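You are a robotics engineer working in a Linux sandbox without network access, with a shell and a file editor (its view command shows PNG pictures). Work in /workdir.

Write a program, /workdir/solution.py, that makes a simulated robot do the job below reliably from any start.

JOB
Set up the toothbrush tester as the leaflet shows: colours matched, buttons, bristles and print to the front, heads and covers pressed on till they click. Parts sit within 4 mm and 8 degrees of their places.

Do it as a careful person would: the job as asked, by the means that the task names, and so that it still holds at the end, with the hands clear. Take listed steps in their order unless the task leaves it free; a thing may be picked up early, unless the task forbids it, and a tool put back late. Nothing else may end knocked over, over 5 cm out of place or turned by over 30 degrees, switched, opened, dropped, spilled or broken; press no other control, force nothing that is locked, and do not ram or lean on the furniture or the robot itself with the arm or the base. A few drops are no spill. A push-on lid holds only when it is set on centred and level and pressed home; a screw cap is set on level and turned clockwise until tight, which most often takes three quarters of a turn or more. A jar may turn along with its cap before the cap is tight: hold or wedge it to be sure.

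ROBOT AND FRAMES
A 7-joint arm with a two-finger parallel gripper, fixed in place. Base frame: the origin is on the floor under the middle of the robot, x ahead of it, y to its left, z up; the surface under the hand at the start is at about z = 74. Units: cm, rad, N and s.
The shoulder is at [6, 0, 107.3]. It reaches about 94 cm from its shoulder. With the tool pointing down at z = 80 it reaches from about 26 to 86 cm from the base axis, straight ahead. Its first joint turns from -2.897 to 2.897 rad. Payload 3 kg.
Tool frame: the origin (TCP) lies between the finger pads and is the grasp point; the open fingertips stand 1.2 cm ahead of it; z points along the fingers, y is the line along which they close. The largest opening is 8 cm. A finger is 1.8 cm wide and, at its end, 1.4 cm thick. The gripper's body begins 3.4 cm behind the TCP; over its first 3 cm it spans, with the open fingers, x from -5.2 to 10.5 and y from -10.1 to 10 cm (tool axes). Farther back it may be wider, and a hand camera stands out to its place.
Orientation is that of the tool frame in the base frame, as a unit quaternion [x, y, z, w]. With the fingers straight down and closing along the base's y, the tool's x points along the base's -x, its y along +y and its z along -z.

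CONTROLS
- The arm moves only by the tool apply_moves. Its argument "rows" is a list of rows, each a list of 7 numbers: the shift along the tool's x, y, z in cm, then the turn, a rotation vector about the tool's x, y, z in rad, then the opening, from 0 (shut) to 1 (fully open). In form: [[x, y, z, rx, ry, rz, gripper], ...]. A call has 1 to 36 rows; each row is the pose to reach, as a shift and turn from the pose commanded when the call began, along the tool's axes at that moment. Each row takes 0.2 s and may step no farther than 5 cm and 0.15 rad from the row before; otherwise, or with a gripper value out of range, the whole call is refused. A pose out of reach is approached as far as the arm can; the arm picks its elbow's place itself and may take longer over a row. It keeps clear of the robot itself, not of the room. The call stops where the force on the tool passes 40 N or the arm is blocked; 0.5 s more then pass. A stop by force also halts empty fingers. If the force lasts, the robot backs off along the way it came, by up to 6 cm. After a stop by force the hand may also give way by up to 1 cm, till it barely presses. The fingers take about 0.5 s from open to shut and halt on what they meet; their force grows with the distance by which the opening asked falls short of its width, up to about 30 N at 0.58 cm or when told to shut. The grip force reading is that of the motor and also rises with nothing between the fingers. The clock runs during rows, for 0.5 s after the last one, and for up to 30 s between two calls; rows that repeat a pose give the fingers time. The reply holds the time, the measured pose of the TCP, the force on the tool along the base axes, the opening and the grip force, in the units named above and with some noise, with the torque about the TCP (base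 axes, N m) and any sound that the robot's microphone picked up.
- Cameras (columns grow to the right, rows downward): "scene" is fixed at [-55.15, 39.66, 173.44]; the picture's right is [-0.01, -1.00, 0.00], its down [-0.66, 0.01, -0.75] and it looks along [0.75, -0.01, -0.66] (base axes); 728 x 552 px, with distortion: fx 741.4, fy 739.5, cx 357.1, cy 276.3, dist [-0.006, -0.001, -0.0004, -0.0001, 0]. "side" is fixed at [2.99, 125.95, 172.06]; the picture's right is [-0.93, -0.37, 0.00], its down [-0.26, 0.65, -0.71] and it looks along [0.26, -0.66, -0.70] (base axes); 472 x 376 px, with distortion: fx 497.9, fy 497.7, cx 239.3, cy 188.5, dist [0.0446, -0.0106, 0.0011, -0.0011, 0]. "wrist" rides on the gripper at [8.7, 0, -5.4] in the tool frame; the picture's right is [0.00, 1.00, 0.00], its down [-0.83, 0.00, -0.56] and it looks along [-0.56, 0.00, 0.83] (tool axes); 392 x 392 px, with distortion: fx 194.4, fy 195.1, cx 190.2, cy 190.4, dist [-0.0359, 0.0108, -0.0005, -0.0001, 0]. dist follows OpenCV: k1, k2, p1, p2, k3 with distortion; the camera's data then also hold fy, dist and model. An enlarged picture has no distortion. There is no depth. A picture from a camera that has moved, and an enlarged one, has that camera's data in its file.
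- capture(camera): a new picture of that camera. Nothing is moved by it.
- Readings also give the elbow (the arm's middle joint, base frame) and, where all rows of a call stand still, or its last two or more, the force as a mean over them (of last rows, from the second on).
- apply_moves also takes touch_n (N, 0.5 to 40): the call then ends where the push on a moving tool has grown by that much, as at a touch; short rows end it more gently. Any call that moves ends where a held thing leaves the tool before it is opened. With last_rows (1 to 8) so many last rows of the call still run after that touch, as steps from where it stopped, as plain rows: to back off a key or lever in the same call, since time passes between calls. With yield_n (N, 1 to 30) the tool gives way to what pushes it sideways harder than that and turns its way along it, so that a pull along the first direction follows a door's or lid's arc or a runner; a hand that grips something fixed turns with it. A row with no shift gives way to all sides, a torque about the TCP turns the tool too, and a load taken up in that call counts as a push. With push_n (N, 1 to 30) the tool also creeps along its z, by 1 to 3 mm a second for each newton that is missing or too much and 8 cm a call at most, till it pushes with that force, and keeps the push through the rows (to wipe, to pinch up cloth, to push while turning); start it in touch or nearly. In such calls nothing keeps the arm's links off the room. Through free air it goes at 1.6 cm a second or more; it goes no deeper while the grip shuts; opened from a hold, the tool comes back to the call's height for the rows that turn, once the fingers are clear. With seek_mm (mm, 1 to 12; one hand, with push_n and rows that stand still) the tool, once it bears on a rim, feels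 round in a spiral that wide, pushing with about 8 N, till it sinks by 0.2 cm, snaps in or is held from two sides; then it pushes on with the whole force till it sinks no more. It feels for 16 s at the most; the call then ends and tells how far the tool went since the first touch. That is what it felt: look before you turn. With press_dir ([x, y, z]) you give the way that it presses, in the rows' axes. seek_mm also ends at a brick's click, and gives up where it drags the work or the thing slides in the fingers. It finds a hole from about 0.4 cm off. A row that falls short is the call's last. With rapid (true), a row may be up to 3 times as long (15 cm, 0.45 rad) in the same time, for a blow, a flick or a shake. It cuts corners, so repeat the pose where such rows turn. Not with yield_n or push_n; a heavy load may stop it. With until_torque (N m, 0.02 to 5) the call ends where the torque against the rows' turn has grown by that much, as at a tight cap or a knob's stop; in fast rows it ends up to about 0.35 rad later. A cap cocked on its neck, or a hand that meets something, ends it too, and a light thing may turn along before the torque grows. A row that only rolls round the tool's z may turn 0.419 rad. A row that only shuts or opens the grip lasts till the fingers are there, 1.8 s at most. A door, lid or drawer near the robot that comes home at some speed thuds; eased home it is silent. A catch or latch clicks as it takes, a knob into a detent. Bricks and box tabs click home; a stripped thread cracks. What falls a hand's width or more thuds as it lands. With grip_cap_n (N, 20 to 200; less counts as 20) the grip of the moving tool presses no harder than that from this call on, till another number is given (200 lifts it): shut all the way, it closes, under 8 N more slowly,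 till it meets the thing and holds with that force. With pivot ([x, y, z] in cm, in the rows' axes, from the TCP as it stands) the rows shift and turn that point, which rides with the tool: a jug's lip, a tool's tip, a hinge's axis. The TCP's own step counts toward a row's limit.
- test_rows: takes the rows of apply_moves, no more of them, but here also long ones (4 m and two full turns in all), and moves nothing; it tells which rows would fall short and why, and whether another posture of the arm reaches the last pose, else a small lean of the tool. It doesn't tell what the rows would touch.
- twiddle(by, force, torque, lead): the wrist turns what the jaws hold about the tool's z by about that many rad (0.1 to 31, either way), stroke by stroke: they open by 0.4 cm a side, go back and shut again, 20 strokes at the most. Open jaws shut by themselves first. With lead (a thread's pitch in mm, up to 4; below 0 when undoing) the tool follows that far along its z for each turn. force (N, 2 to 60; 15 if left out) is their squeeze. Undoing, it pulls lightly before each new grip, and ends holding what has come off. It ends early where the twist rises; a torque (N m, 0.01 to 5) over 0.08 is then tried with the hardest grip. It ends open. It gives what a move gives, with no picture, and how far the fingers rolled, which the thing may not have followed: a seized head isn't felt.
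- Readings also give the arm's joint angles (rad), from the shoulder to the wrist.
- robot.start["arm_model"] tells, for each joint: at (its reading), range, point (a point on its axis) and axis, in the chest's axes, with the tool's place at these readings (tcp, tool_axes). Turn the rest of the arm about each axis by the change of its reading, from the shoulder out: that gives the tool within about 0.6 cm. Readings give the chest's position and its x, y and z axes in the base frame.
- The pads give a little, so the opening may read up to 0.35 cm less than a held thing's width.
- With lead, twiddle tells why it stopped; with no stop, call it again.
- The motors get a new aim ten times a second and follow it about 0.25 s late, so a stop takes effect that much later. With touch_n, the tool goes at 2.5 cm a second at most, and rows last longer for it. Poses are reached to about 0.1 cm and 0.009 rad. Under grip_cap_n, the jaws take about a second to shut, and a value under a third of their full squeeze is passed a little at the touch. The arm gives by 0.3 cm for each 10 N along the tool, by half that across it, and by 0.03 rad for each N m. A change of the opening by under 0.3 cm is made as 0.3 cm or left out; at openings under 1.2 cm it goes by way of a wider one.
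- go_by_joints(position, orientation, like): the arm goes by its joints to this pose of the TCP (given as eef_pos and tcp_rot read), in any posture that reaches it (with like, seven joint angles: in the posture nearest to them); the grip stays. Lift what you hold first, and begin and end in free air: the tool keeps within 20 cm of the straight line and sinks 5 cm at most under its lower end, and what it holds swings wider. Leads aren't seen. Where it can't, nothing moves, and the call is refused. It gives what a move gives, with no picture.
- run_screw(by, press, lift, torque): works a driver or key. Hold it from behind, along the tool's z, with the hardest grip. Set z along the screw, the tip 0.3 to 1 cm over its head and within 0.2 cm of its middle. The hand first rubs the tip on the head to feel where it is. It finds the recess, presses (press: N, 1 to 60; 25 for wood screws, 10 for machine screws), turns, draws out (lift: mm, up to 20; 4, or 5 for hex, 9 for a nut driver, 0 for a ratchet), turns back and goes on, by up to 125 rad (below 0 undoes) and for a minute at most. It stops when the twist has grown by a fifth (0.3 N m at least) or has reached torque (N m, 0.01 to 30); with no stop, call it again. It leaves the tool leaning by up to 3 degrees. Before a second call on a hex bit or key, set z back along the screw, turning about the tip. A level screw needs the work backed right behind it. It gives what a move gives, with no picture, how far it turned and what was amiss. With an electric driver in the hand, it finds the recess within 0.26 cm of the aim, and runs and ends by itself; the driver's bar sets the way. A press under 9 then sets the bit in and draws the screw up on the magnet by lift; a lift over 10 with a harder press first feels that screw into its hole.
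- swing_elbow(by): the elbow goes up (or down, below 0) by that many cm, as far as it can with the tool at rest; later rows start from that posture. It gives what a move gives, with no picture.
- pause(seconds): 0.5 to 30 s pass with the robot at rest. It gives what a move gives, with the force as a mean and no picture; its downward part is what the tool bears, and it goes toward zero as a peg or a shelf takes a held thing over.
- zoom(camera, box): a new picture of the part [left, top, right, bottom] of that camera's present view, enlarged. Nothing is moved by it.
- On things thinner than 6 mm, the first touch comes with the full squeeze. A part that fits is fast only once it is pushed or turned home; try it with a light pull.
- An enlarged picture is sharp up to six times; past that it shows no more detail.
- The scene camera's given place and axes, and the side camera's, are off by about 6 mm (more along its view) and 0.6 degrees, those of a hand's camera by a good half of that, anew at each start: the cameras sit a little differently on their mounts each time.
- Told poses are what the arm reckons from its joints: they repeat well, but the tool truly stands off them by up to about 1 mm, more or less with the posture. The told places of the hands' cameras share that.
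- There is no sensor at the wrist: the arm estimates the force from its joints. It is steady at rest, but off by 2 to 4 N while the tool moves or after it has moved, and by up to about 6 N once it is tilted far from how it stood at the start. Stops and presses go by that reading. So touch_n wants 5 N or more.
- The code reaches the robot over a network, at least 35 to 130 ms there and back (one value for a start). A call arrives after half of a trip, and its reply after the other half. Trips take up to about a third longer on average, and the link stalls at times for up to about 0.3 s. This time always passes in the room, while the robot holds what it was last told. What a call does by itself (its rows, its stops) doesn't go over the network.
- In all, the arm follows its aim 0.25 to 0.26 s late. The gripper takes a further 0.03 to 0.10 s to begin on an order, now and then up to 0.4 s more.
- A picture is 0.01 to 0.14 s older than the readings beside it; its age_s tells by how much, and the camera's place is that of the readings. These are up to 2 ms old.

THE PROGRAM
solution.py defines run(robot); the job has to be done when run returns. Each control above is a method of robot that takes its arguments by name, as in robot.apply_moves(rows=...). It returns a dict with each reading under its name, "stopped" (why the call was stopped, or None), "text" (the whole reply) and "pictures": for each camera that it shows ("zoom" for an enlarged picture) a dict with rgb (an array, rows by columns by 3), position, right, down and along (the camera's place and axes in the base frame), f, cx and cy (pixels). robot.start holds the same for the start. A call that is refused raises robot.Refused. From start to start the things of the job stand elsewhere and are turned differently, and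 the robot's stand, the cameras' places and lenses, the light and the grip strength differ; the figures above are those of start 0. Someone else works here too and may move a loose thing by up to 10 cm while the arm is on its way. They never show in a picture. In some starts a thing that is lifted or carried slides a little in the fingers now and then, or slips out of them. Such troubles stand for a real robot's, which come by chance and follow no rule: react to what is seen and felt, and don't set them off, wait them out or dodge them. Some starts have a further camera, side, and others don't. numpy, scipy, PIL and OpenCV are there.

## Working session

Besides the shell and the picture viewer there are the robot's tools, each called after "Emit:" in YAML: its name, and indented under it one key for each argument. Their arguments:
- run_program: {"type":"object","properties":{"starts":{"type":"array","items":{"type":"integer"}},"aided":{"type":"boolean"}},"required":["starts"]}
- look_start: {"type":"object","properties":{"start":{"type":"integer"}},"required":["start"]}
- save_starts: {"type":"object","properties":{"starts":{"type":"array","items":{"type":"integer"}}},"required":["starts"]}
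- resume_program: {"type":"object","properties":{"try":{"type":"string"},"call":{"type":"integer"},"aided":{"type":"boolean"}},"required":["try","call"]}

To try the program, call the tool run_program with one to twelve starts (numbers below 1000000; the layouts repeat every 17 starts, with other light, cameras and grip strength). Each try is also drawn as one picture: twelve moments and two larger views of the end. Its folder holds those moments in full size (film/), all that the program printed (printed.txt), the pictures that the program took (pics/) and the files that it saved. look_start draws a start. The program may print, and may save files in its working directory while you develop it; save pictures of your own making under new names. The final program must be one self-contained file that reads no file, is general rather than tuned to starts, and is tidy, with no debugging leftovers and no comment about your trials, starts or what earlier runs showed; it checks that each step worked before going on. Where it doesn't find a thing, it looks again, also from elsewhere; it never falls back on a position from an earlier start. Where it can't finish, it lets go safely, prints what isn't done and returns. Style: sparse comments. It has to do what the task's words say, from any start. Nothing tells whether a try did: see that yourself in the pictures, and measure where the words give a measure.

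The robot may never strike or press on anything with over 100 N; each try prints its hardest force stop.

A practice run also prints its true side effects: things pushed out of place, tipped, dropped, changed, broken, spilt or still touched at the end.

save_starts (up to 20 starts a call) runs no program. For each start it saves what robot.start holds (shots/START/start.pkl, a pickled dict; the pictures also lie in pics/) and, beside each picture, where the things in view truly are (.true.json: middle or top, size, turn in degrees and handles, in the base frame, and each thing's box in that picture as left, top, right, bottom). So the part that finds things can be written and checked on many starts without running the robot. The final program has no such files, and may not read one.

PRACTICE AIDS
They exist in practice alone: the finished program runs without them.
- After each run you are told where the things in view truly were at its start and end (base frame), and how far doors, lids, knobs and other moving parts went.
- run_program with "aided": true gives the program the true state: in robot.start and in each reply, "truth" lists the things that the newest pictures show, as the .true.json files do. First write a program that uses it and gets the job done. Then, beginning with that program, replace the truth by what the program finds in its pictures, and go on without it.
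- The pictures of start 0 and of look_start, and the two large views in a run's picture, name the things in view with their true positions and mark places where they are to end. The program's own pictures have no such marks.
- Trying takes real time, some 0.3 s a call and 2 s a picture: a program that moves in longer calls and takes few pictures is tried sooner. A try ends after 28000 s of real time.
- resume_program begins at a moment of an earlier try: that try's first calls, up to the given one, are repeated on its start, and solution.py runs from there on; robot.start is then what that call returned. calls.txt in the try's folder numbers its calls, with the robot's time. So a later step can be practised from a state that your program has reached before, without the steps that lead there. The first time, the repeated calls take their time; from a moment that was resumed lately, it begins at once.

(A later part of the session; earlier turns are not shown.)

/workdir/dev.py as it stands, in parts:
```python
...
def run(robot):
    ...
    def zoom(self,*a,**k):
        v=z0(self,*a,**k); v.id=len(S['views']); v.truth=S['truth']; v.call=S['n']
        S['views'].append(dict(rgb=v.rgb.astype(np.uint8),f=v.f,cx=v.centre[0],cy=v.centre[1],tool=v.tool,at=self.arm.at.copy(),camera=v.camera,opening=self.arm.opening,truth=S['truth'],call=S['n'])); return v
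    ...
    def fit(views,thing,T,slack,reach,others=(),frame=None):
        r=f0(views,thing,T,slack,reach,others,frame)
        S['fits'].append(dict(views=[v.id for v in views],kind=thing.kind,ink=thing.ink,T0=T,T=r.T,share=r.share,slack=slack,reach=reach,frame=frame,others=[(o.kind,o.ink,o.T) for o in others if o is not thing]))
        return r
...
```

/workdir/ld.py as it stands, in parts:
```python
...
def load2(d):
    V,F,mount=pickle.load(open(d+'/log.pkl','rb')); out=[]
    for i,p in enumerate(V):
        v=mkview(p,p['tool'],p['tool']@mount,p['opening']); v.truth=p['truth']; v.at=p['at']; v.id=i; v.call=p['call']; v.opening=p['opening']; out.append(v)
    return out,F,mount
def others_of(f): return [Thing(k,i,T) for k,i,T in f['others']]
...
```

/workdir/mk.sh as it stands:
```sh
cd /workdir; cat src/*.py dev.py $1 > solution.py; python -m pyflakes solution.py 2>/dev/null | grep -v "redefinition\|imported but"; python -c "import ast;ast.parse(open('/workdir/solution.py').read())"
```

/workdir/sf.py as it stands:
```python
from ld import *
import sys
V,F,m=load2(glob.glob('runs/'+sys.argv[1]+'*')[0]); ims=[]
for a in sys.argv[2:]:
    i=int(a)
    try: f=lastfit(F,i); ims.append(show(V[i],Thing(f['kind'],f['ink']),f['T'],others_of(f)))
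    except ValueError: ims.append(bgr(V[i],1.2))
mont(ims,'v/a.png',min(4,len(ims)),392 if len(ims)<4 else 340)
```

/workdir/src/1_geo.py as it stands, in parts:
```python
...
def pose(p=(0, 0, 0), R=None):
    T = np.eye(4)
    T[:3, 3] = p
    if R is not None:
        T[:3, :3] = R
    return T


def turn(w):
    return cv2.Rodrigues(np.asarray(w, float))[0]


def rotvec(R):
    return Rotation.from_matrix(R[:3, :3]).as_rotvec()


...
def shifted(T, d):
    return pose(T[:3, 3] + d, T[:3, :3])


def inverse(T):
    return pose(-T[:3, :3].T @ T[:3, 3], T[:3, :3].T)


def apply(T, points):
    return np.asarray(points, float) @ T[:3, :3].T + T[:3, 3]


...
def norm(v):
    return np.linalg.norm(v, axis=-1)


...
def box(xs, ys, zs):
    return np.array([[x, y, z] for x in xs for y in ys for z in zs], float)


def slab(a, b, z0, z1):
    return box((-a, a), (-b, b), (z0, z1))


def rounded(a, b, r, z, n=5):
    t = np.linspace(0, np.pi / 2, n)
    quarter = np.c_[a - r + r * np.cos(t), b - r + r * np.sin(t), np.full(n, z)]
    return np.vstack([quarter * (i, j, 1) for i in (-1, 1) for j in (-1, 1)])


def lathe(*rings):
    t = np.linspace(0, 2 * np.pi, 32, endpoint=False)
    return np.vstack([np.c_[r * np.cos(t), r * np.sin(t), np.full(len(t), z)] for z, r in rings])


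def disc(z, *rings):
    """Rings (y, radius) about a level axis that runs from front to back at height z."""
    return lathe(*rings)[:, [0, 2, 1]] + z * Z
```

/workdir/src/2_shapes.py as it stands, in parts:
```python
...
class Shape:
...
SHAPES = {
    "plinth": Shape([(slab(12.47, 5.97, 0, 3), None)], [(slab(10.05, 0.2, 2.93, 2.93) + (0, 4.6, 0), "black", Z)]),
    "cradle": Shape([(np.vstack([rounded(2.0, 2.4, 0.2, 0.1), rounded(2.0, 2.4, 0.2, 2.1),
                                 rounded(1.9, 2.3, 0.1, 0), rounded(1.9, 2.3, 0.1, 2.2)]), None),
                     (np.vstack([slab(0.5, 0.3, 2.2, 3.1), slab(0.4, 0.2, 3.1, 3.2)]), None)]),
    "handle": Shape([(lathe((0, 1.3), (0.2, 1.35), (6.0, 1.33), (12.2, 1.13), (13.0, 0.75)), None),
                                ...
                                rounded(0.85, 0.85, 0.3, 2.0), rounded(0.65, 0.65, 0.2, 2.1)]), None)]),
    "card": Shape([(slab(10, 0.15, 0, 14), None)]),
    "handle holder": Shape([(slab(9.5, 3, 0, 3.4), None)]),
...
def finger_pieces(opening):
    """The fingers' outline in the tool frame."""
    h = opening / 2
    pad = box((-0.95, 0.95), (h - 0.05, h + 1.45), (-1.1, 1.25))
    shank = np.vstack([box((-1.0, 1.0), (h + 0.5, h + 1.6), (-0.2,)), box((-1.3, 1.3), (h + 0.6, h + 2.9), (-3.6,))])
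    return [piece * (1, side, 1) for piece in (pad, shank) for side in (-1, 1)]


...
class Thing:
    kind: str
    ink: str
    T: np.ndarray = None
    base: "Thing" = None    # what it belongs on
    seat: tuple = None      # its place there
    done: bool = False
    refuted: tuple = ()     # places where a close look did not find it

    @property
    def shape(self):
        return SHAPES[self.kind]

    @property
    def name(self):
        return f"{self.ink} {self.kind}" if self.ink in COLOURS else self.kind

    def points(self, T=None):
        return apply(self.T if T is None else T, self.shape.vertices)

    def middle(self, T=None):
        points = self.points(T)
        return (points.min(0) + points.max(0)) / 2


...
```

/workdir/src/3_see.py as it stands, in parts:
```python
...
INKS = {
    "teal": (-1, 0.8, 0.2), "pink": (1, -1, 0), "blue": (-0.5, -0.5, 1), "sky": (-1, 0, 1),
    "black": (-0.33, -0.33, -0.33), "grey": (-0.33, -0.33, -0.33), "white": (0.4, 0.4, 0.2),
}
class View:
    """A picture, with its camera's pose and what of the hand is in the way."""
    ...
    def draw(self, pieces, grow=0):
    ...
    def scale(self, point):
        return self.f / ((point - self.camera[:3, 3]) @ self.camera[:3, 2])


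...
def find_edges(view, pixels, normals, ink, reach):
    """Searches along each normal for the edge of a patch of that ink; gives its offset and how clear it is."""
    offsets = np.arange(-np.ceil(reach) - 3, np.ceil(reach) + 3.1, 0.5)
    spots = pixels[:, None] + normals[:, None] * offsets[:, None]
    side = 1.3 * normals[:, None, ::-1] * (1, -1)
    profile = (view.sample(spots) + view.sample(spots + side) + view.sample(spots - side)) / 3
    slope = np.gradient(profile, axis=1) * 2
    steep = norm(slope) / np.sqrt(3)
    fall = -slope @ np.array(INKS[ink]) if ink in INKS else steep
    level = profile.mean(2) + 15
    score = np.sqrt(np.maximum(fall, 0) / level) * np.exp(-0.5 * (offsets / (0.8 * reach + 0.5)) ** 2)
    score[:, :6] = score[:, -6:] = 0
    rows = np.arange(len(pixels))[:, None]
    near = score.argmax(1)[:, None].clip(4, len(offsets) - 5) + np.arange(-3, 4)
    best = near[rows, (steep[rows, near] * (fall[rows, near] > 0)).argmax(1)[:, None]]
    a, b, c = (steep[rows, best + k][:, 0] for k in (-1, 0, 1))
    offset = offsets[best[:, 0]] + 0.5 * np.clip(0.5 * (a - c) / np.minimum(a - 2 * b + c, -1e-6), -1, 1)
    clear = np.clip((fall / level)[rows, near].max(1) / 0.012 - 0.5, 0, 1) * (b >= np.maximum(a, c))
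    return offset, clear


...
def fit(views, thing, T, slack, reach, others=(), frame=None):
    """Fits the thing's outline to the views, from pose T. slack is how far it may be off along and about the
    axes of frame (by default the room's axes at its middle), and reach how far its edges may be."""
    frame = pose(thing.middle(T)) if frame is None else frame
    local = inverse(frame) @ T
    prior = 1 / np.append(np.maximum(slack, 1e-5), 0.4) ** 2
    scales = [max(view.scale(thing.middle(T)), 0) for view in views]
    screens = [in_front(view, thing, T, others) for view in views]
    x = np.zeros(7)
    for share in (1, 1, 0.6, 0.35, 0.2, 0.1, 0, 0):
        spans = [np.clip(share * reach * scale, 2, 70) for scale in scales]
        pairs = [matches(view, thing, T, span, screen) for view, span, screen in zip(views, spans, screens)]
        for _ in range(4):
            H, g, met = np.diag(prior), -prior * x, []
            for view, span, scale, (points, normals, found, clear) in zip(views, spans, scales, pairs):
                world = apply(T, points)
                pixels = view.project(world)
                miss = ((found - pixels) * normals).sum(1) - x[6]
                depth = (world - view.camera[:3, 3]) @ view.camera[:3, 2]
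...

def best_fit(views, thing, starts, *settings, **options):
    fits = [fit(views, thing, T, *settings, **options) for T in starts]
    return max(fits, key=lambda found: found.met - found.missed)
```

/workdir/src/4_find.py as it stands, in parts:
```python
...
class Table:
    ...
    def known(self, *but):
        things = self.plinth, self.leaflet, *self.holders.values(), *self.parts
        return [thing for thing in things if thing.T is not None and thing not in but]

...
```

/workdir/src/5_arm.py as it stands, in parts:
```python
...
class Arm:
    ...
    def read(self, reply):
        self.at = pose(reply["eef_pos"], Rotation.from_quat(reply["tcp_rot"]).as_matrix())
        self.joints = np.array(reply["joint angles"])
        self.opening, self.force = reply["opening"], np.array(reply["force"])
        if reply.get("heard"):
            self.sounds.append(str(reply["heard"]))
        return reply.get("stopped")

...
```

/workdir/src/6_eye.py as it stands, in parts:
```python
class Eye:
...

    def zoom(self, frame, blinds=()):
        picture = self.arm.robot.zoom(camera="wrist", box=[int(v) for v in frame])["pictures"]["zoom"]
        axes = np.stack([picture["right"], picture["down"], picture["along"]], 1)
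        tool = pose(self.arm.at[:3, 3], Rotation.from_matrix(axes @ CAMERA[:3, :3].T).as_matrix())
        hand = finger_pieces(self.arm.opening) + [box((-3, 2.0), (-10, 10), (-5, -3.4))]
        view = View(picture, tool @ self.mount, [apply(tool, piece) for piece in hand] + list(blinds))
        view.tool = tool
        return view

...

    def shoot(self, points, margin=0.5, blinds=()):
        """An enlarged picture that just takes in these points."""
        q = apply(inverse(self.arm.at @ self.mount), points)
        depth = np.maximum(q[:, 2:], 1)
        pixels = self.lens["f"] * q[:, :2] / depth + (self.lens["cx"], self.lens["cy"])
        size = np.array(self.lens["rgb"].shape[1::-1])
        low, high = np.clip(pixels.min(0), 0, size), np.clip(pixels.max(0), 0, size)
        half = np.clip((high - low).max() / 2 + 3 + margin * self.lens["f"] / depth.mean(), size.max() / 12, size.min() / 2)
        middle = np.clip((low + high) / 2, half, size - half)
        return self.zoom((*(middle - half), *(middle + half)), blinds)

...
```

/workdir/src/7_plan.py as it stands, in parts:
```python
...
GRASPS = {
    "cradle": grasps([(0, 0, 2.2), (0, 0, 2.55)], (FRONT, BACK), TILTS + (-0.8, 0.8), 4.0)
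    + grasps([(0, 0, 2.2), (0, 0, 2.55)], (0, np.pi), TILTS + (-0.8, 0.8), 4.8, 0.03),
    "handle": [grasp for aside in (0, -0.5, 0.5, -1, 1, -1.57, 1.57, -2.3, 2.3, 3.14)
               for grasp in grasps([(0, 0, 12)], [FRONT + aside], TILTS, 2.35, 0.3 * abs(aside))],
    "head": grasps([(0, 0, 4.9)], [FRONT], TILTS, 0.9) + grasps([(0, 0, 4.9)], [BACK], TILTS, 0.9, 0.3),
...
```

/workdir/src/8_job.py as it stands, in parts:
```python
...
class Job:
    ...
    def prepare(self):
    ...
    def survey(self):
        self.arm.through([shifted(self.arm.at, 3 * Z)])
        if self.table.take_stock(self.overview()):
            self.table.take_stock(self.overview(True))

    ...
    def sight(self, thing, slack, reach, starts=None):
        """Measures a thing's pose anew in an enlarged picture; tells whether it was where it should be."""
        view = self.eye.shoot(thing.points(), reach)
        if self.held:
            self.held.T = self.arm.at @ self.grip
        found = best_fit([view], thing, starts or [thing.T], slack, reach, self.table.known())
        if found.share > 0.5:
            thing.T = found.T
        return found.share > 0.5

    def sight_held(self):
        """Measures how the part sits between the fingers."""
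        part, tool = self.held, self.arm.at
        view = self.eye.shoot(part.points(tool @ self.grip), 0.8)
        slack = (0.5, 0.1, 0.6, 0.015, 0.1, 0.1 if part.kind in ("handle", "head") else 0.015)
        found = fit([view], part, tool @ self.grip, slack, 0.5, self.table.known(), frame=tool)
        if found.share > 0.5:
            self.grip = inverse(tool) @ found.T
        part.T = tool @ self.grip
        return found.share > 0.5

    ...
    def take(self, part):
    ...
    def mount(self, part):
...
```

View /workdir/v/a.png

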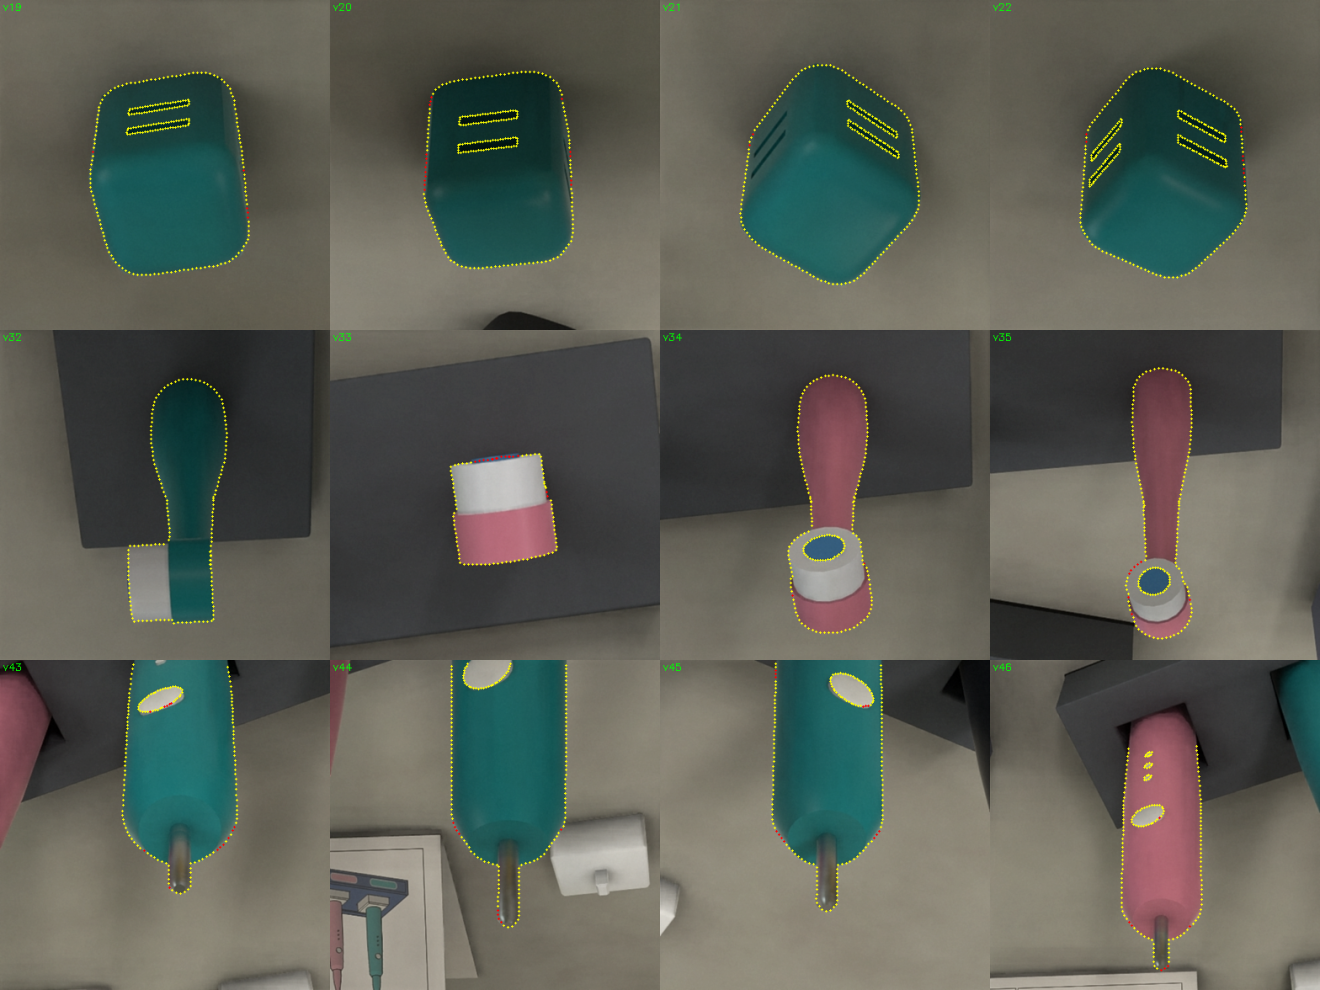

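```bash
cd /workdir; python - <<'E'
s=open('src/2_shapes.py').read()
a=s.index('    "plinth": Shape('); b=s.index('    "card": Shape')
s=s[:a]+'''    "plinth": Shape([(slab(12.49, 5.98, 0, 3), None)], [(slab(10.05, 0.17, 2.93, 2.93) + (0, 4.6, 0), "black", Z)]),
    "cradle": Shape([(np.vstack([rounded(2.0 - cut, 2.4 - cut, 0.22 - cut, z) for cut, z in
                                 ((0.1, 0), (0, 0.17), (0, 2.02), (0.09, 2.13), (0.2, 2.2))]), None),
                     (np.vstack([slab(0.5, 0.3, 2.2, 3.1), slab(0.4, 0.2, 3.1, 3.2)]), None)]),
    "handle": Shape([(lathe((0, 1.3), (0.2, 1.35), (6.7, 1.35), (12.4, 1.145), (13.0, 0.79)), None),
                     (lathe((13.0, 0.19), (14.66, 0.19), (14.8, 0.1)), "steel")],
                    [(disc(9.5, (-1.26, 0.52)), "white", -Y)]
                    + [(disc(z, (-1.37, 0.135)), "white", -Y) for z in (5.78, 6.58, 7.38)]),
    "head": Shape([(lathe((0, 0.72), (1.14, 0.72), (1.99, 0.66), (3.59, 0.4)), None),
                   (lathe((3.59, 0.4), (5.9, 0.28)), None),
                   (disc(6.3, (0.3, 0.61), (-0.3, 0.61)), None),
                   (disc(6.3, (-0.3, 0.56), (-0.89, 0.56)), "bristle")],
                  [(disc(6.3, (-0.91, 0.31)), "sky", -Y)]),
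    "cover": Shape([(np.vstack([rounded(half, half, r, z) for half, r, z in
                                ((0.95, 0.46, 0), (0.95, 0.46, 1.75), (0.86, 0.39, 1.95), (0.65, 0.28, 2.1))]), None)],
                   [(box((-0.4, 0.4), (-0.95,), (z - 0.075, z + 0.075)) @ side.T, "black", side @ -Y)
                    for side in (turn(k * np.pi / 2 * Z) for k in range(4)) for z in (0.8, 1.3)]),
'''+s[b:]
open('src/2_shapes.py','w').write(s)
s=open('src/8_job.py').read()
s=s.replace('''        found = fit([view], part, tool @ self.grip, slack, 0.5, self.table.known(), frame=tool)
''','''        fits = [fit([view], part, tool @ self.grip, slack, reach, self.table.known(), tool) for reach in (0.1, 0.5)]
        found = max(fits, key=lambda found: found.met - found.missed)
''')
open('src/8_job.py','w').write(s)
E
cat > x1.py <<'E'
def experiment(robot):
    j=Job(robot); j.table.parts[-1].done=False
    j.prepare()
    for part in j.table.parts[:-1]:
        for _ in range(3):
            try:
                if j.held is not part: j.take(part)
                j.mount(part); break
            except Trouble as t:
                print('TROUBLE',t)
                if not j.held: j.survey()
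        else: return
E
sh mk.sh x1.py
```

```text
(no output)
```

Emit:
run_program:
  starts: [0]
  aided: true

```text
start 0: the program ran to its end; ended at 283 s after 172 calls; force stops 0; side effects: tb teal head is still touched; picture: runs/014_start0/film.png
truly, at the start (base frame, cm): brush cradle middle [19.9, 72.7, 75.6], turned 100.0 degrees; teal toothbrush handle middle [16.9, 53.7, 82.0], turned -41.0 degrees; brush cradle middle [27.2, 28.5, 75.6], turned -135.0 degrees; pink toothbrush handle middle [21.6, 49.6, 82.0], turned -41.0 degrees; brush cradle middle [14.1, 39.4, 75.6], turned -120.0 degrees; black toothbrush handle middle [12.2, 57.8, 82.0], turned -41.0 degrees; back card middle [68.6, 30.7, 81.4], turned -39.0 degrees; teal brush head middle [58.0, 12.2, 78.7], turned -44.0 degrees; teal head cover middle [49.8, 9.8, 75.0], turned 73.0 degrees; pink brush head middle [50.0, 19.8, 78.7], turned -44.0 degrees; pink head cover middle [62.7, 8.3, 75.0], turned -60.0 degrees; black brush head middle [54.0, 16.0, 78.7], turned -44.0 degrees; black head cover middle [36.6, 16.0, 75.0], turned -72.0 degrees; head holder middle [54.1, 16.1, 75.3], turned -44.0 degrees; tester plinth middle [40.0, 40.0, 75.5], turned -45.0 degrees; poster holder middle [68.6, 30.7, 75.3], turned -39.0 degrees
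truly, at the end (base frame, cm): brush cradle middle [39.1, 39.2, 77.9], turned 135.0 degrees; teal toothbrush handle middle [33.6, 44.7, 91.1], turned -44.0 degrees; brush cradle middle [33.6, 44.7, 77.9], turned 135.0 degrees; pink toothbrush handle middle [39.1, 39.2, 85.9], turned -45.0 degrees; brush cradle middle [44.6, 33.6, 77.9], turned 135.0 degrees; black toothbrush handle middle [44.6, 33.7, 85.9], turned -45.0 degrees; back card middle [68.6, 30.7, 81.4], turned -39.0 degrees; teal brush head middle [33.5, 44.6, 100.7], turned -45.0 degrees; teal head cover middle [49.8, 9.8, 75.0], turned 73.0 degrees; pink brush head middle [50.0, 19.8, 78.7], turned -44.0 degrees; pink head cover middle [62.7, 8.3, 75.0], turned -60.0 degrees; black brush head middle [54.0, 16.0, 78.7], turned -44.0 degrees; black head cover middle [36.6, 16.0, 75.0], turned -72.0 degrees; tester plinth middle [40.0, 40.0, 75.5], turned -45.0 degrees; handle holder middle [16.9, 53.7, 75.7], turned -41.0 degrees; leaflet middle [67.7, 61.5, 87.3], turned -38.0 degrees
```

```bash
cd /workdir; cat runs/014*/out.txt | sed 's/: the force on the tool changed.*po / /' | cut -c1-160
```

```text
  calibrate 0.11 [ 0.44 -0.19  0.15] [-0.28  0.22  0.2 ] err [-0.05 -0.07 -0.09] yaw -0.0 tilt 0.0/0 
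  stock  share 1.00 v5
TAKE cradle call 27 t 54.7
  sight cradle True err [0.02 0.04 0.  ] yaw 0.4 tilt 0.0/0 share 1.00 v12
   [31] {'touch_n': 9} z 76.21 F [-0.2, -2.9, 0.8] op 6.01 None 
  held True slip [-0.34 -0.04  0.38] [-0.11 -7.65  0.06] err [-0.25  0.25 -0.38] yaw 0.4 tilt 7.5/0 share 0.76 v13
  grasp [0.  0.  2.2] yaw -90 lean 0.00 opening 3.92 share 1.00 v13
MOUNT cradle call 34 t 73.8
  held True slip [-0.01 -0.04 -0.03] [-0.18 -0.48 -0.02] err [ 0.05 -0.11  0.01] yaw 0.0 tilt 7.1/7 share 0.86 v14
  sight plinth True err [-0.01 -0.18 -0.09] yaw -0.1 tilt 0.0/0 share 0.91 v15
  held True slip [-0.01 -0.04 -0.04] [ 0.04 -0.19 -0.01] err [-0.01 -0.05  0.06] yaw 0.0 tilt 0.4/0 share 0.81 v16
  sight plinth True err [ 0.05 -0.   -0.09] yaw -0.0 tilt 0.0/0 share 0.97 v17
   [42] {'touch_n': 11} z 78.88 F [-0.7, -2.0, -1.1] op 3.92 stopped in row 8: the force on the tool changed by as much as was asked; the commanded pos 
  short 0.51 F [-0.7 -2.  -1.1] 
TROUBLE the cradle did not go home
MOUNT cradle call 43 t 87.0
  held True slip [-0.01 -0.04 -0.03] [ 0.02 -0.08  0.11] err [-0.04 -0.05  0.06] yaw -0.1 tilt 0.2/0 share 0.91 v18
  sight plinth True err [ 0.   -0.03 -0.09] yaw -0.0 tilt 0.0/0 share 0.90 v19
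  held True slip [-0.01 -0.04 -0.04] [-0.02 -0.21  0.1 ] err [-0.01 -0.1   0.02] yaw -0.1 tilt 0.1/0 share 0.84 v20
  sight plinth True err [ 0.02 -0.   -0.09] yaw -0.1 tilt 0.0/0 share 0.87 v21
   [51] {'touch_n': 11} z 78.5 F [-0.6, -2.7, 2.0] op 3.92 stopped in row 12 
  short 0.13 F [-0.6 -2.7  2. ] 
  sight cradle True err [ 0.03  0.03 -0.09] yaw -0.2 tilt 0.2/0 share 0.80 v22
TAKE cradle call 55 t 100.0
  sight cradle True err [ 0.04 -0.02  0.  ] yaw -0.5 tilt 0.0/0 share 1.00 v23
   [59] {'touch_n': 9} z 76.25 F [0.1, -1.7, -0.7] op 6.05 None 
  held True slip [ 0.01 -0.04  0.01] [ 0.05 -0.25 -0.14] err [-0.06 -0.08  0.02] yaw 0.5 tilt 0.5/0 share 0.86 v24
  grasp [0.  0.  2.2] yaw -90 lean 0.00 opening 3.92 share 1.00 v24
MOUNT cradle call 62 t 112.7
  held True slip [ 0.02 -0.04  0.  ] [ 0.21  0.08 -0.09] err [-0.05 -0.06  0.01] yaw -0.1 tilt 0.6/1 share 0.88 v25
  sight plinth True err [-0.03 -0.04 -0.09] yaw -0.1 tilt 0.0/0 share 0.92 v26
  held True slip [ 0.02 -0.04 -0.  ] [ 0.15  0.08 -0.08] err [ 0.03 -0.09  0.06] yaw -0.2 tilt 0.3/0 share 0.87 v27
  sight plinth True err [-0.01  0.02 -0.09] yaw -0.1 tilt 0.0/0 share 0.97 v28
   [70] {'touch_n': 11} z 78.55 F [0.1, -3.0, 2.4] op 3.92 stopped in row 13 
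  short 0.14 F [ 0.1 -3.   2.4] 
  sight cradle True err [ 0.06  0.03 -0.09] yaw -0.1 tilt 0.2/0 share 0.64 v29
TAKE cradle call 74 t 129.3
  sight cradle True err [ 0.03 -0.01  0.  ] yaw 0.3 tilt 0.0/0 share 1.00 v30
   [78] {'touch_n': 9} z 76.22 F [0.1, -1.7, 1.3] op 6.05 None 
  held True slip [ 0.12 -0.05 -0.04] [ 0.14 -0.44 -0.02] err [0.08 0.08 0.04] yaw 0.2 tilt 0.3/0 share 0.83 v31
  grasp [0.  0.  2.2] yaw 90 lean 0.00 opening 3.92 share 1.00 v31
MOUNT cradle call 81 t 143.7
  held True slip [ 0.1  -0.04 -0.02] [ 0.22 -0.27 -0.14] err [ 0.03 -0.09  0.03] yaw 0.3 tilt 0.0/0 share 0.88 v32
  sight plinth True err [-0.01 -0.03 -0.09] yaw -0.1 tilt 0.0/0 share 0.94 v33
  held True slip [ 0.09 -0.04 -0.02] [ 0.23 -0.25 -0.07] err [-0.02 -0.02  0.08] yaw -0.2 tilt 0.0/0 share 0.88 v34
  sight plinth True err [ 0.06 -0.02 -0.09] yaw -0.2 tilt 0.0/0 share 1.00 v35
   [89] {'touch_n': 11} z 78.51 F [0.2, -1.6, 1.6] op 3.92 stopped in row 12 
  short 0.12 F [ 0.2 -1.6  1.6] 
  sight cradle True err [ 0.08  0.04 -0.09] yaw -0.3 tilt 0.2/0 share 0.94 v36
TAKE teal handle call 93 t 161.1
  sight teal handle True err [ 0.05 -0.02  0.  ] yaw -0.2 tilt 0.0/0 share 0.94 v37
   [97] {'touch_n': 9} z 86.6 F [-0.3, -1.9, -1.2] op 4.32 None 
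  held True slip [-0.01 -0.05  0.02] [ 0.04  0.28 -0.23] err [ 0.06 -0.04  0.02] yaw -0.1 tilt 0.5/0 share 0.98 v38
  grasp [ 0.  0. 12.] yaw -90 lean 0.00 opening 2.3 share 0.98 v38
MOUNT teal handle call 100 t 174.1
  held True slip [-0.01 -0.05  0.03] [-0.    0.14 -0.51] err [ 0.05 -0.06  0.02] yaw 0.3 tilt 0.3/1 share 0.95 v39
  sight cradle True err [ 0.02 -0.02 -0.09] yaw 0.0 tilt 0.2/0 share 1.00 v40
  held True slip [ 0.02 -0.05  0.02] [-0.09  0.07 -0.58] err [ 0.07 -0.04  0.04] yaw -0.1 tilt 0.2/0 share 0.98 v41
  sight cradle True err [ 0.   -0.03 -0.09] yaw -0.0 tilt 0.2/0 share 1.00 v42
   [108] {'touch_n': 11} z 90.53 F [-0.7, -2.7, 3.2] op 2.3 stopped in row 16 
  short 0.10 F [-0.7 -2.7  3.2] 
  sight teal handle True err [ 0.03  0.04 -0.09] yaw -0.2 tilt 0.3/0 share 0.96 v43
TAKE pink handle call 112 t 190.3
  sight pink handle True err [ 0.01 -0.    0.  ] yaw -0.5 tilt 0.0/0 share 0.95 v44
   [116] {'touch_n': 9} z 86.61 F [-0.3, -2.3, 0.4] op 4.32 None 
  held True slip [ 0.03 -0.05  0.  ] [-0.5   0.51 -0.24] err [ 0.01 -0.07  0.02] yaw -0.1 tilt 0.6/0 share 0.99 v45
  grasp [ 0.  0. 12.] yaw -90 lean 0.00 opening 2.3 share 0.99 v45
MOUNT pink handle call 119 t 201.7
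  held True slip [ 0.03 -0.05  0.01] [-0.63  0.31 -0.34] err [ 0.   -0.05  0.  ] yaw 0.4 tilt 0.4/1 share 0.99 v46
  sight cradle True err [ 0.02 -0.03 -0.09] yaw -0.0 tilt 0.2/0 share 1.00 v47
  held True slip [ 0.04 -0.06  0.  ] [-0.53  0.44 -0.52] err [ 0.05 -0.08 -0.  ] yaw -0.1 tilt 0.3/0 share 0.99 v48
  sight cradle True err [ 0.03 -0.04 -0.09] yaw -0.0 tilt 0.2/0 share 1.00 v49
   [127] {'touch_n': 11} z 90.52 F [-0.3, -2.0, 0.8] op 2.3 stopped in row 16 
  short 0.11 F [-0.3 -2.   0.8] 
  sight pink handle True err [ 0.03 -0.01 -0.09] yaw -0.4 tilt 0.2/0 share 0.96 v50
TAKE black handle call 131 t 219.1
  sight black handle True err [ 0.06 -0.07 -0.  ] yaw -0.0 tilt 0.0/0 share 0.79 v51
   [135] {'touch_n': 9} z 86.53 F [-0.5, -1.8, 1.8] op 4.32 None 
  held True slip [-0.04 -0.05 -0.06] [-0.4   0.15 -0.21] err [ 0.05 -0.04  0.02] yaw 0.4 tilt 0.6/0 share 0.89 v52
  grasp [ 0.  0. 12.] yaw -90 lean 0.00 opening 2.3 share 0.89 v52
MOUNT black handle call 138 t 231.9
  held True slip [-0.02 -0.05 -0.06] [-0.39 -0.17  0.07] err [ 0.02 -0.06  0.03] yaw -0.0 tilt 0.8/1 share 0.88 v53
  sight cradle True err [ 0.06  0.02 -0.09] yaw -0.1 tilt 0.2/0 share 1.00 v54
  held True slip [-0.02 -0.05 -0.06] [-0.34 -0.08  0.05] err [0.01 0.02 0.02] yaw 0.1 tilt 0.1/0 share 0.91 v55
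  sight cradle True err [ 0.07  0.04 -0.09] yaw -0.1 tilt 0.2/0 share 1.00 v56
   [146] {'touch_n': 11} z 90.46 F [-1.4, -1.0, 3.0] op 2.3 stopped in row 16 
  short 0.11 F [-1.4 -1.   3. ] 
  sight black handle True err [ 0.08 -0.01 -0.09] yaw -0.4 tilt 0.3/0 share 0.82 v57
TAKE teal head call 150 t 250.9
  sight teal head True err [ 0.06  0.04 -0.04] yaw 0.7 tilt 0.0/0 share 0.99 v58
   [154] {'touch_n': 9} z 80.06 F [-0.2, -1.9, 1.1] op 2.92 None 
  held True slip [-0.15 -0.03  0.07] [-0.06  1.37 -1.28] err [ 0.11  0.15 -0.14] yaw 2.0 tilt 1.4/0 share 0.78 v59
  grasp [0.  0.  4.9] yaw -90 lean 0.00 opening 0.83 share 0.99 v59
MOUNT teal head call 157 t 263.8
  held True slip [ 0.07 -0.05 -0.07] [-0.27 -0.07  0.32] err [0.04 0.03 0.01] yaw 0.1 tilt 1.5/2 share 0.98 v60
  sight teal handle True err [ 0.04  0.01 -0.09] yaw -0.4 tilt 0.2/0 share 0.91 v61
  held True slip [ 0.07 -0.05 -0.06] [-0.22 -0.04  0.25] err [ 0.05 -0.    0.02] yaw 0.0 tilt 0.3/0 share 0.93 v62
  sight teal handle True err [ 0.02  0.01 -0.09] yaw -0.3 tilt 0.3/0 share 0.91 v63
   [165] {'touch_n': 11} z 96.94 F [-1.1, -1.6, 1.8] op 0.83 stopped in row 20 
  short 0.69 F [-1.1 -1.6  1.8] 
  short 0.69 F [-1.1 -1.6  1.8] 
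   !! teal toothbrush handle [33.6, 44.8, 85.9] -45.0 -> [33.5, 44.7, 89.6] -45.0 tilt 1
TROUBLE the teal head did not go home
MOUNT teal head call 166 t 280.1
   !! teal toothbrush handle [33.5, 44.7, 89.6] -45.0 -> [33.5, 44.7, 91.1] -45.0 tilt 1
  held True slip [ 0.08 -0.05 -0.07] [-0.25  0.95  0.58] err [ 0.05 -0.08  0.1 ] yaw 0.3 tilt 1.0/1 share 0.92 v64
  sight teal handle False err [ 0.12  0.01 -5.29] yaw -0.3 tilt 0.3/1 share 0.21 v65
TROUBLE the teal handle is not where it was
MOUNT teal head call 169 t 281.5
  held True slip [ 0.08 -0.05 -0.07] [-0.18  0.92  0.48] err [0.02 0.01 0.09] yaw -0.1 tilt 0.1/0 share 0.89 v66
  sight teal handle False err [ 0.02  0.01 -5.29] yaw -1.3 tilt 0.3/0 share 0.23 v67
TROUBLE the teal handle is not where it was
END calls 172 t 283.1 done 6
```

```bash
cd /workdir; python sf.py 014 13 16 29 59 62 63 55 57
```

```text
(no output)
```

View /workdir/v/a.png

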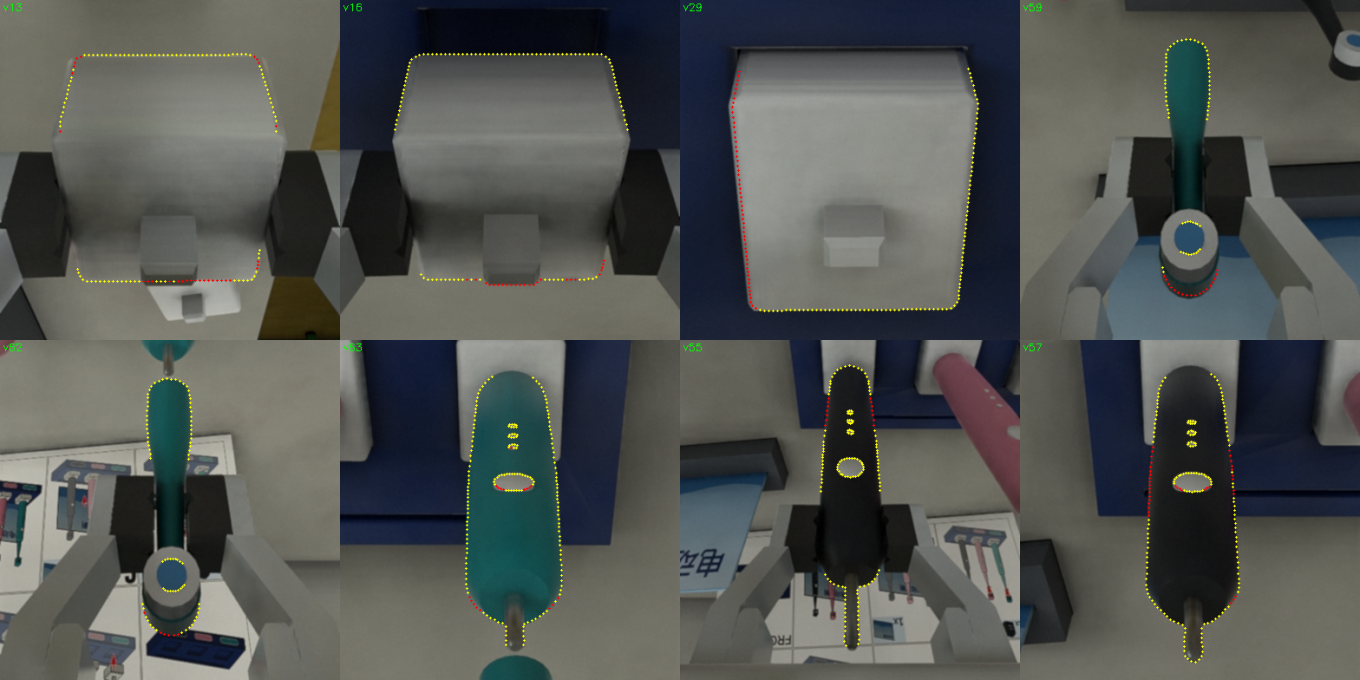

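```bash
cd /workdir; python - <<'E'
s=open('src/2_shapes.py').read()
s=s.replace('''
    @property
    def shape(self):
        return SHAPES[self.kind]
''','''    shape: Shape = None

    def __post_init__(self):
        self.shape = self.shape or SHAPES[self.kind]
''')
open('src/2_shapes.py','w').write(s)
s=open('src/3_see.py').read()
s=s.replace('''    fall = -slope @ np.array(INKS[ink]) if ink in INKS else steep
''','''    fall = np.maximum(-slope @ np.array(INKS.get(ink, (0, 0, 0))), 0.35 * steep)
''')
s=s.replace("score = np.sqrt(np.maximum(fall, 0) / level)","score = np.sqrt(fall / level)").replace("(steep[rows, near] * (fall[rows, near] > 0)).argmax(1)","steep[rows, near].argmax(1)")
s=s.replace('''    prior = 1 / np.append(np.maximum(slack, 1e-5), 0.4) ** 2
    scales = [max(view.scale(thing.middle(T)), 0) for view in views]
''','''    scales = [max(view.scale(thing.middle(T)), 0) for view in views]
    prior = 1 / np.append(np.maximum(slack, 1e-5), 0.2 + 0.01 * min(scales)) ** 2
''')
s=s.replace("np.clip(share * reach * scale, 2, 70)","np.clip(share * reach * scale, 2 + 0.03 * scale, 70)")
s=s.replace('''def best_fit(''','''def fit_held(view, part, tool, grip, opening, others):
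    """Fits a part between the fingers; it counts as having slid only if that agrees clearly better."""
    fingers = Thing("fingers", "grey", tool, shape=Shape([(piece, None) for piece in finger_pieces(opening)]))
    settings = dict(others=[*others, fingers], frame=tool)
    spin = 0.03 if part.kind in ("handle", "head") else 0.005
    still = fit([view], part, tool @ grip, (0.04, 0.04, 0.04, 0.005, 0.005, spin), 0.1, **settings)
    starts = [tool @ grip]
    if still.share < 0.85:
        starts += [shifted(tool @ pose(R=turn(swing * Y)) @ grip, -drop * Z)
                   for swing in (0, -0.2, 0.2) for drop in (0, 0.5, 1.0) if swing or drop]
    slid = best_fit([view], part, starts, (0.4, 0.05, 0.4, 0.01, 0.1, 3 * spin), 0.4, **settings)
    return slid if slid.share > still.share + 0.05 else still


def best_fit(''')
open('src/3_see.py','w').write(s)
s=open('src/6_eye.py').read()
s=s.replace('''    def zoom(self, frame, blinds=()):''','''    def zoom(self, frame, held=False):''')
s=s.replace('''        hand = finger_pieces(self.arm.opening) + [box((-3, 2.0), (-10, 10), (-5, -3.4))]
        view = View(picture, tool @ self.mount, [apply(tool, piece) for piece in hand] + list(blinds))
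''','''        hand = [box((-3, 2.0), (-10, 10), (-5, -3.4))] + ([] if held else finger_pieces(self.arm.opening))
        view = View(picture, tool @ self.mount, [apply(tool, piece) for piece in hand])
''').replace("margin=0.5, blinds=()","margin=0.5, held=False").replace("(middle + half)), blinds)","(middle + half)), held)")
open('src/6_eye.py','w').write(s)
s=open('src/8_job.py').read()
a=s.index("        view = self.eye.shoot(part.points(tool @ self.grip), 0.8)"); b=s.index("        if found.share > 0.5:\n            self.grip")
s=s[:a]+'''        view = self.eye.shoot(part.points(tool @ self.grip), 0.8, held=True)
        found = fit_held(view, part, tool, self.grip, self.arm.opening, self.table.known())
'''+s[b:]
open('src/8_job.py','w').write(s)
s=open('dev.py').read()
s=s.replace("for o in others if o is not thing]","for o in others if o is not thing and o.kind!='fingers']")
open('dev.py','w').write(s)
E
cat >> ld.py <<'E'
def heldview(v):
    v.blind=v.draw([apply(v.tool,box((-3, 2.0), (-10, 10), (-5, -3.4)))],grow=2+int(v.f/150)); return v
def fingers(v): return Thing("fingers", "grey", v.at, shape=Shape([(p, None) for p in finger_pieces(v.opening)]))
E
cat > th.py <<'E'
from ld import *
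import sys,time
rng=np.random.default_rng(0)
for d in sys.argv[1:]:
  V,F,m=load2(glob.glob(f'runs/{d}*')[0]); seen=set()
  for f in F:
    if f['frame'] is None or f['views'][0] in seen: continue
    seen.add(f['views'][0]); v=heldview(V[f['views'][0]]); th=Thing(f['kind'],f['ink']); oth=others_of(f); tool=f['frame']
    g0=inverse(tool)@f['T0']; G=min(GRASPS[th.kind],key=lambda G:norm((g0@G.T)[:3,3])+5*norm(rotvec(g0@G.T))); g=inverse(G.T); t0=time.time()
    r=fit_held(v,th,tool,g,v.opening,oth); ref=r.T; e=inverse(tool)@r.T@G.T; o=[]
    for k in range(6):
        p=pose(rng.normal(0,1,3)*(.25,0,.1)-inverse(tool)[:3,:3]@Z*-rng.uniform(0,.8),turn(Y*rng.normal(0,.1)))
        q=fit_held(v,th,tool,p@g,v.opening,oth); dd=inverse(ref)@q.T; o.append(f'{norm(dd[:3,3]):.2f}/{np.degrees(norm(rotvec(dd))):.1f}/{q.share:.2f}' if norm(dd[:3,3])>.06 else '.')
    print(v.id,th.name,f'{r.share:.2f}',e[:3,3].round(2),np.degrees(rotvec(e)).round(1),*o,f'{time.time()-t0:.1f}s')
E
python th.py 014; python ts.py | grep -o '\*\*[^*]*\*\*\|NOPL'
```

```text
13 cradle 0.88 [-0.02 -0.04 -0.03] [-0.  -0.2  0.1] . . . . . . 1.4s
14 cradle 0.98 [-0.01 -0.04 -0.38] [-0.2 13.9 -0.1] . . . . . . 1.4s
16 cradle 0.93 [-0.02 -0.04 -0.03] [ 0.1 -0.1 -0. ] . . . . . . 1.3s
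18 cradle 0.95 [-0.02 -0.04 -0.03] [0. 0. 0.] . . . . . . 1.3s
20 cradle 0.97 [-0.02 -0.04 -0.03] [-0.  -0.1  0. ] 0.17/0.4/0.97 . . . . . 1.1s
24 cradle 0.96 [ 0.01 -0.04  0.01] [ 0.1 -0.  -0.1] . . . . . . 1.2s
25 cradle 0.98 [ 0.01 -0.04  0.01] [ 0.2  0.1 -0.1] . . . . . 0.13/4.5/0.80 1.3s
27 cradle 0.99 [ 0.01 -0.04  0.  ] [ 0.1  0.  -0.1] . . . . . . 1.2s
31 cradle 0.89 [ 0.04 -0.04  0.01] [ 0.1 -0.3 -0. ] . . . . . . 1.2s
32 cradle 0.97 [ 0.04 -0.04  0.01] [ 0.1 -0.1 -0.1] 0.07/0.2/0.98 . . . . . 1.3s
34 cradle 0.99 [ 0.04 -0.04  0.01] [ 0.1 -0.1 -0.1] 0.07/0.2/1.00 . . . . . 1.2s
38 teal handle 0.98 [ 0.01 -0.04  0.02] [ 0.   0.1 -0.3] . . . . . . 1.9s
39 teal handle 0.95 [ 0.01 -0.05  0.02] [ 0.   0.  -0.4] . . . . . . 2.4s
41 teal handle 0.99 [ 0.01 -0.05  0.02] [-0.1  0.1 -0.4] . . . . . . 2.3s
45 pink handle 0.99 [ 0.03 -0.05  0.01] [-0.4  0.3 -0.1] . . . . . . 2.1s
46 pink handle 0.98 [ 0.03 -0.05  0.01] [-0.5  0.2 -0.1] . . . . . . 2.2s
48 pink handle 0.98 [ 0.03 -0.05  0.01] [-0.4  0.2 -0.4] . . . . . . 2.3s
52 black handle 0.93 [-0.03 -0.05 -0.05] [-0.2  0.   0. ] . . . . . . 1.8s
53 black handle 0.93 [-0.03 -0.05 -0.05] [-0.2 -0.1  0.3] . . . . . . 2.2s
55 black handle 0.94 [-0.03 -0.05 -0.04] [-0.2 -0.1  0.3] . . . . . . 2.2s
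59 teal head 0.97 [ 0.01 -0.04 -0.03] [-0.2  0.1 -0.4] 0.09/0.8/0.98 0.36/3.3/0.84 0.11/0.8/0.98 0.10/0.8/0.98 0.08/0.7/0.97 0.11/0.8/0.98 1.9s
60 teal head 0.94 [ 0.01 -0.04 -0.03] [-0.1  0.1 -0.5] 0.08/0.8/0.94 0.09/0.7/0.94 0.09/0.6/0.94 0.08/0.8/0.94 0.08/0.8/0.94 0.08/0.8/0.94 1.7s
62 teal head 0.97 [ 0.01 -0.04 -0.03] [-0.1  0.1  0. ] 0.11/0.6/0.98 0.11/0.5/0.98 0.11/0.6/0.98 0.10/0.5/0.98 0.11/0.6/0.98 0.10/0.5/0.98 1.9s
64 teal head 0.97 [ 0.11 -0.05 -0.09] [-0.2  0.8  0.3] . . . . . . 1.6s
66 teal head 0.98 [ 0.1  -0.04 -0.09] [-0.1  0.8  0.2] . . . . . . 1.6s
**0.6**
**0.5**
**0.7**
**0.5**
**0.8**
**0.8**
**0.5**
**0.7**
**0.5**
**0.5**
**0.6**
**0.5**
```

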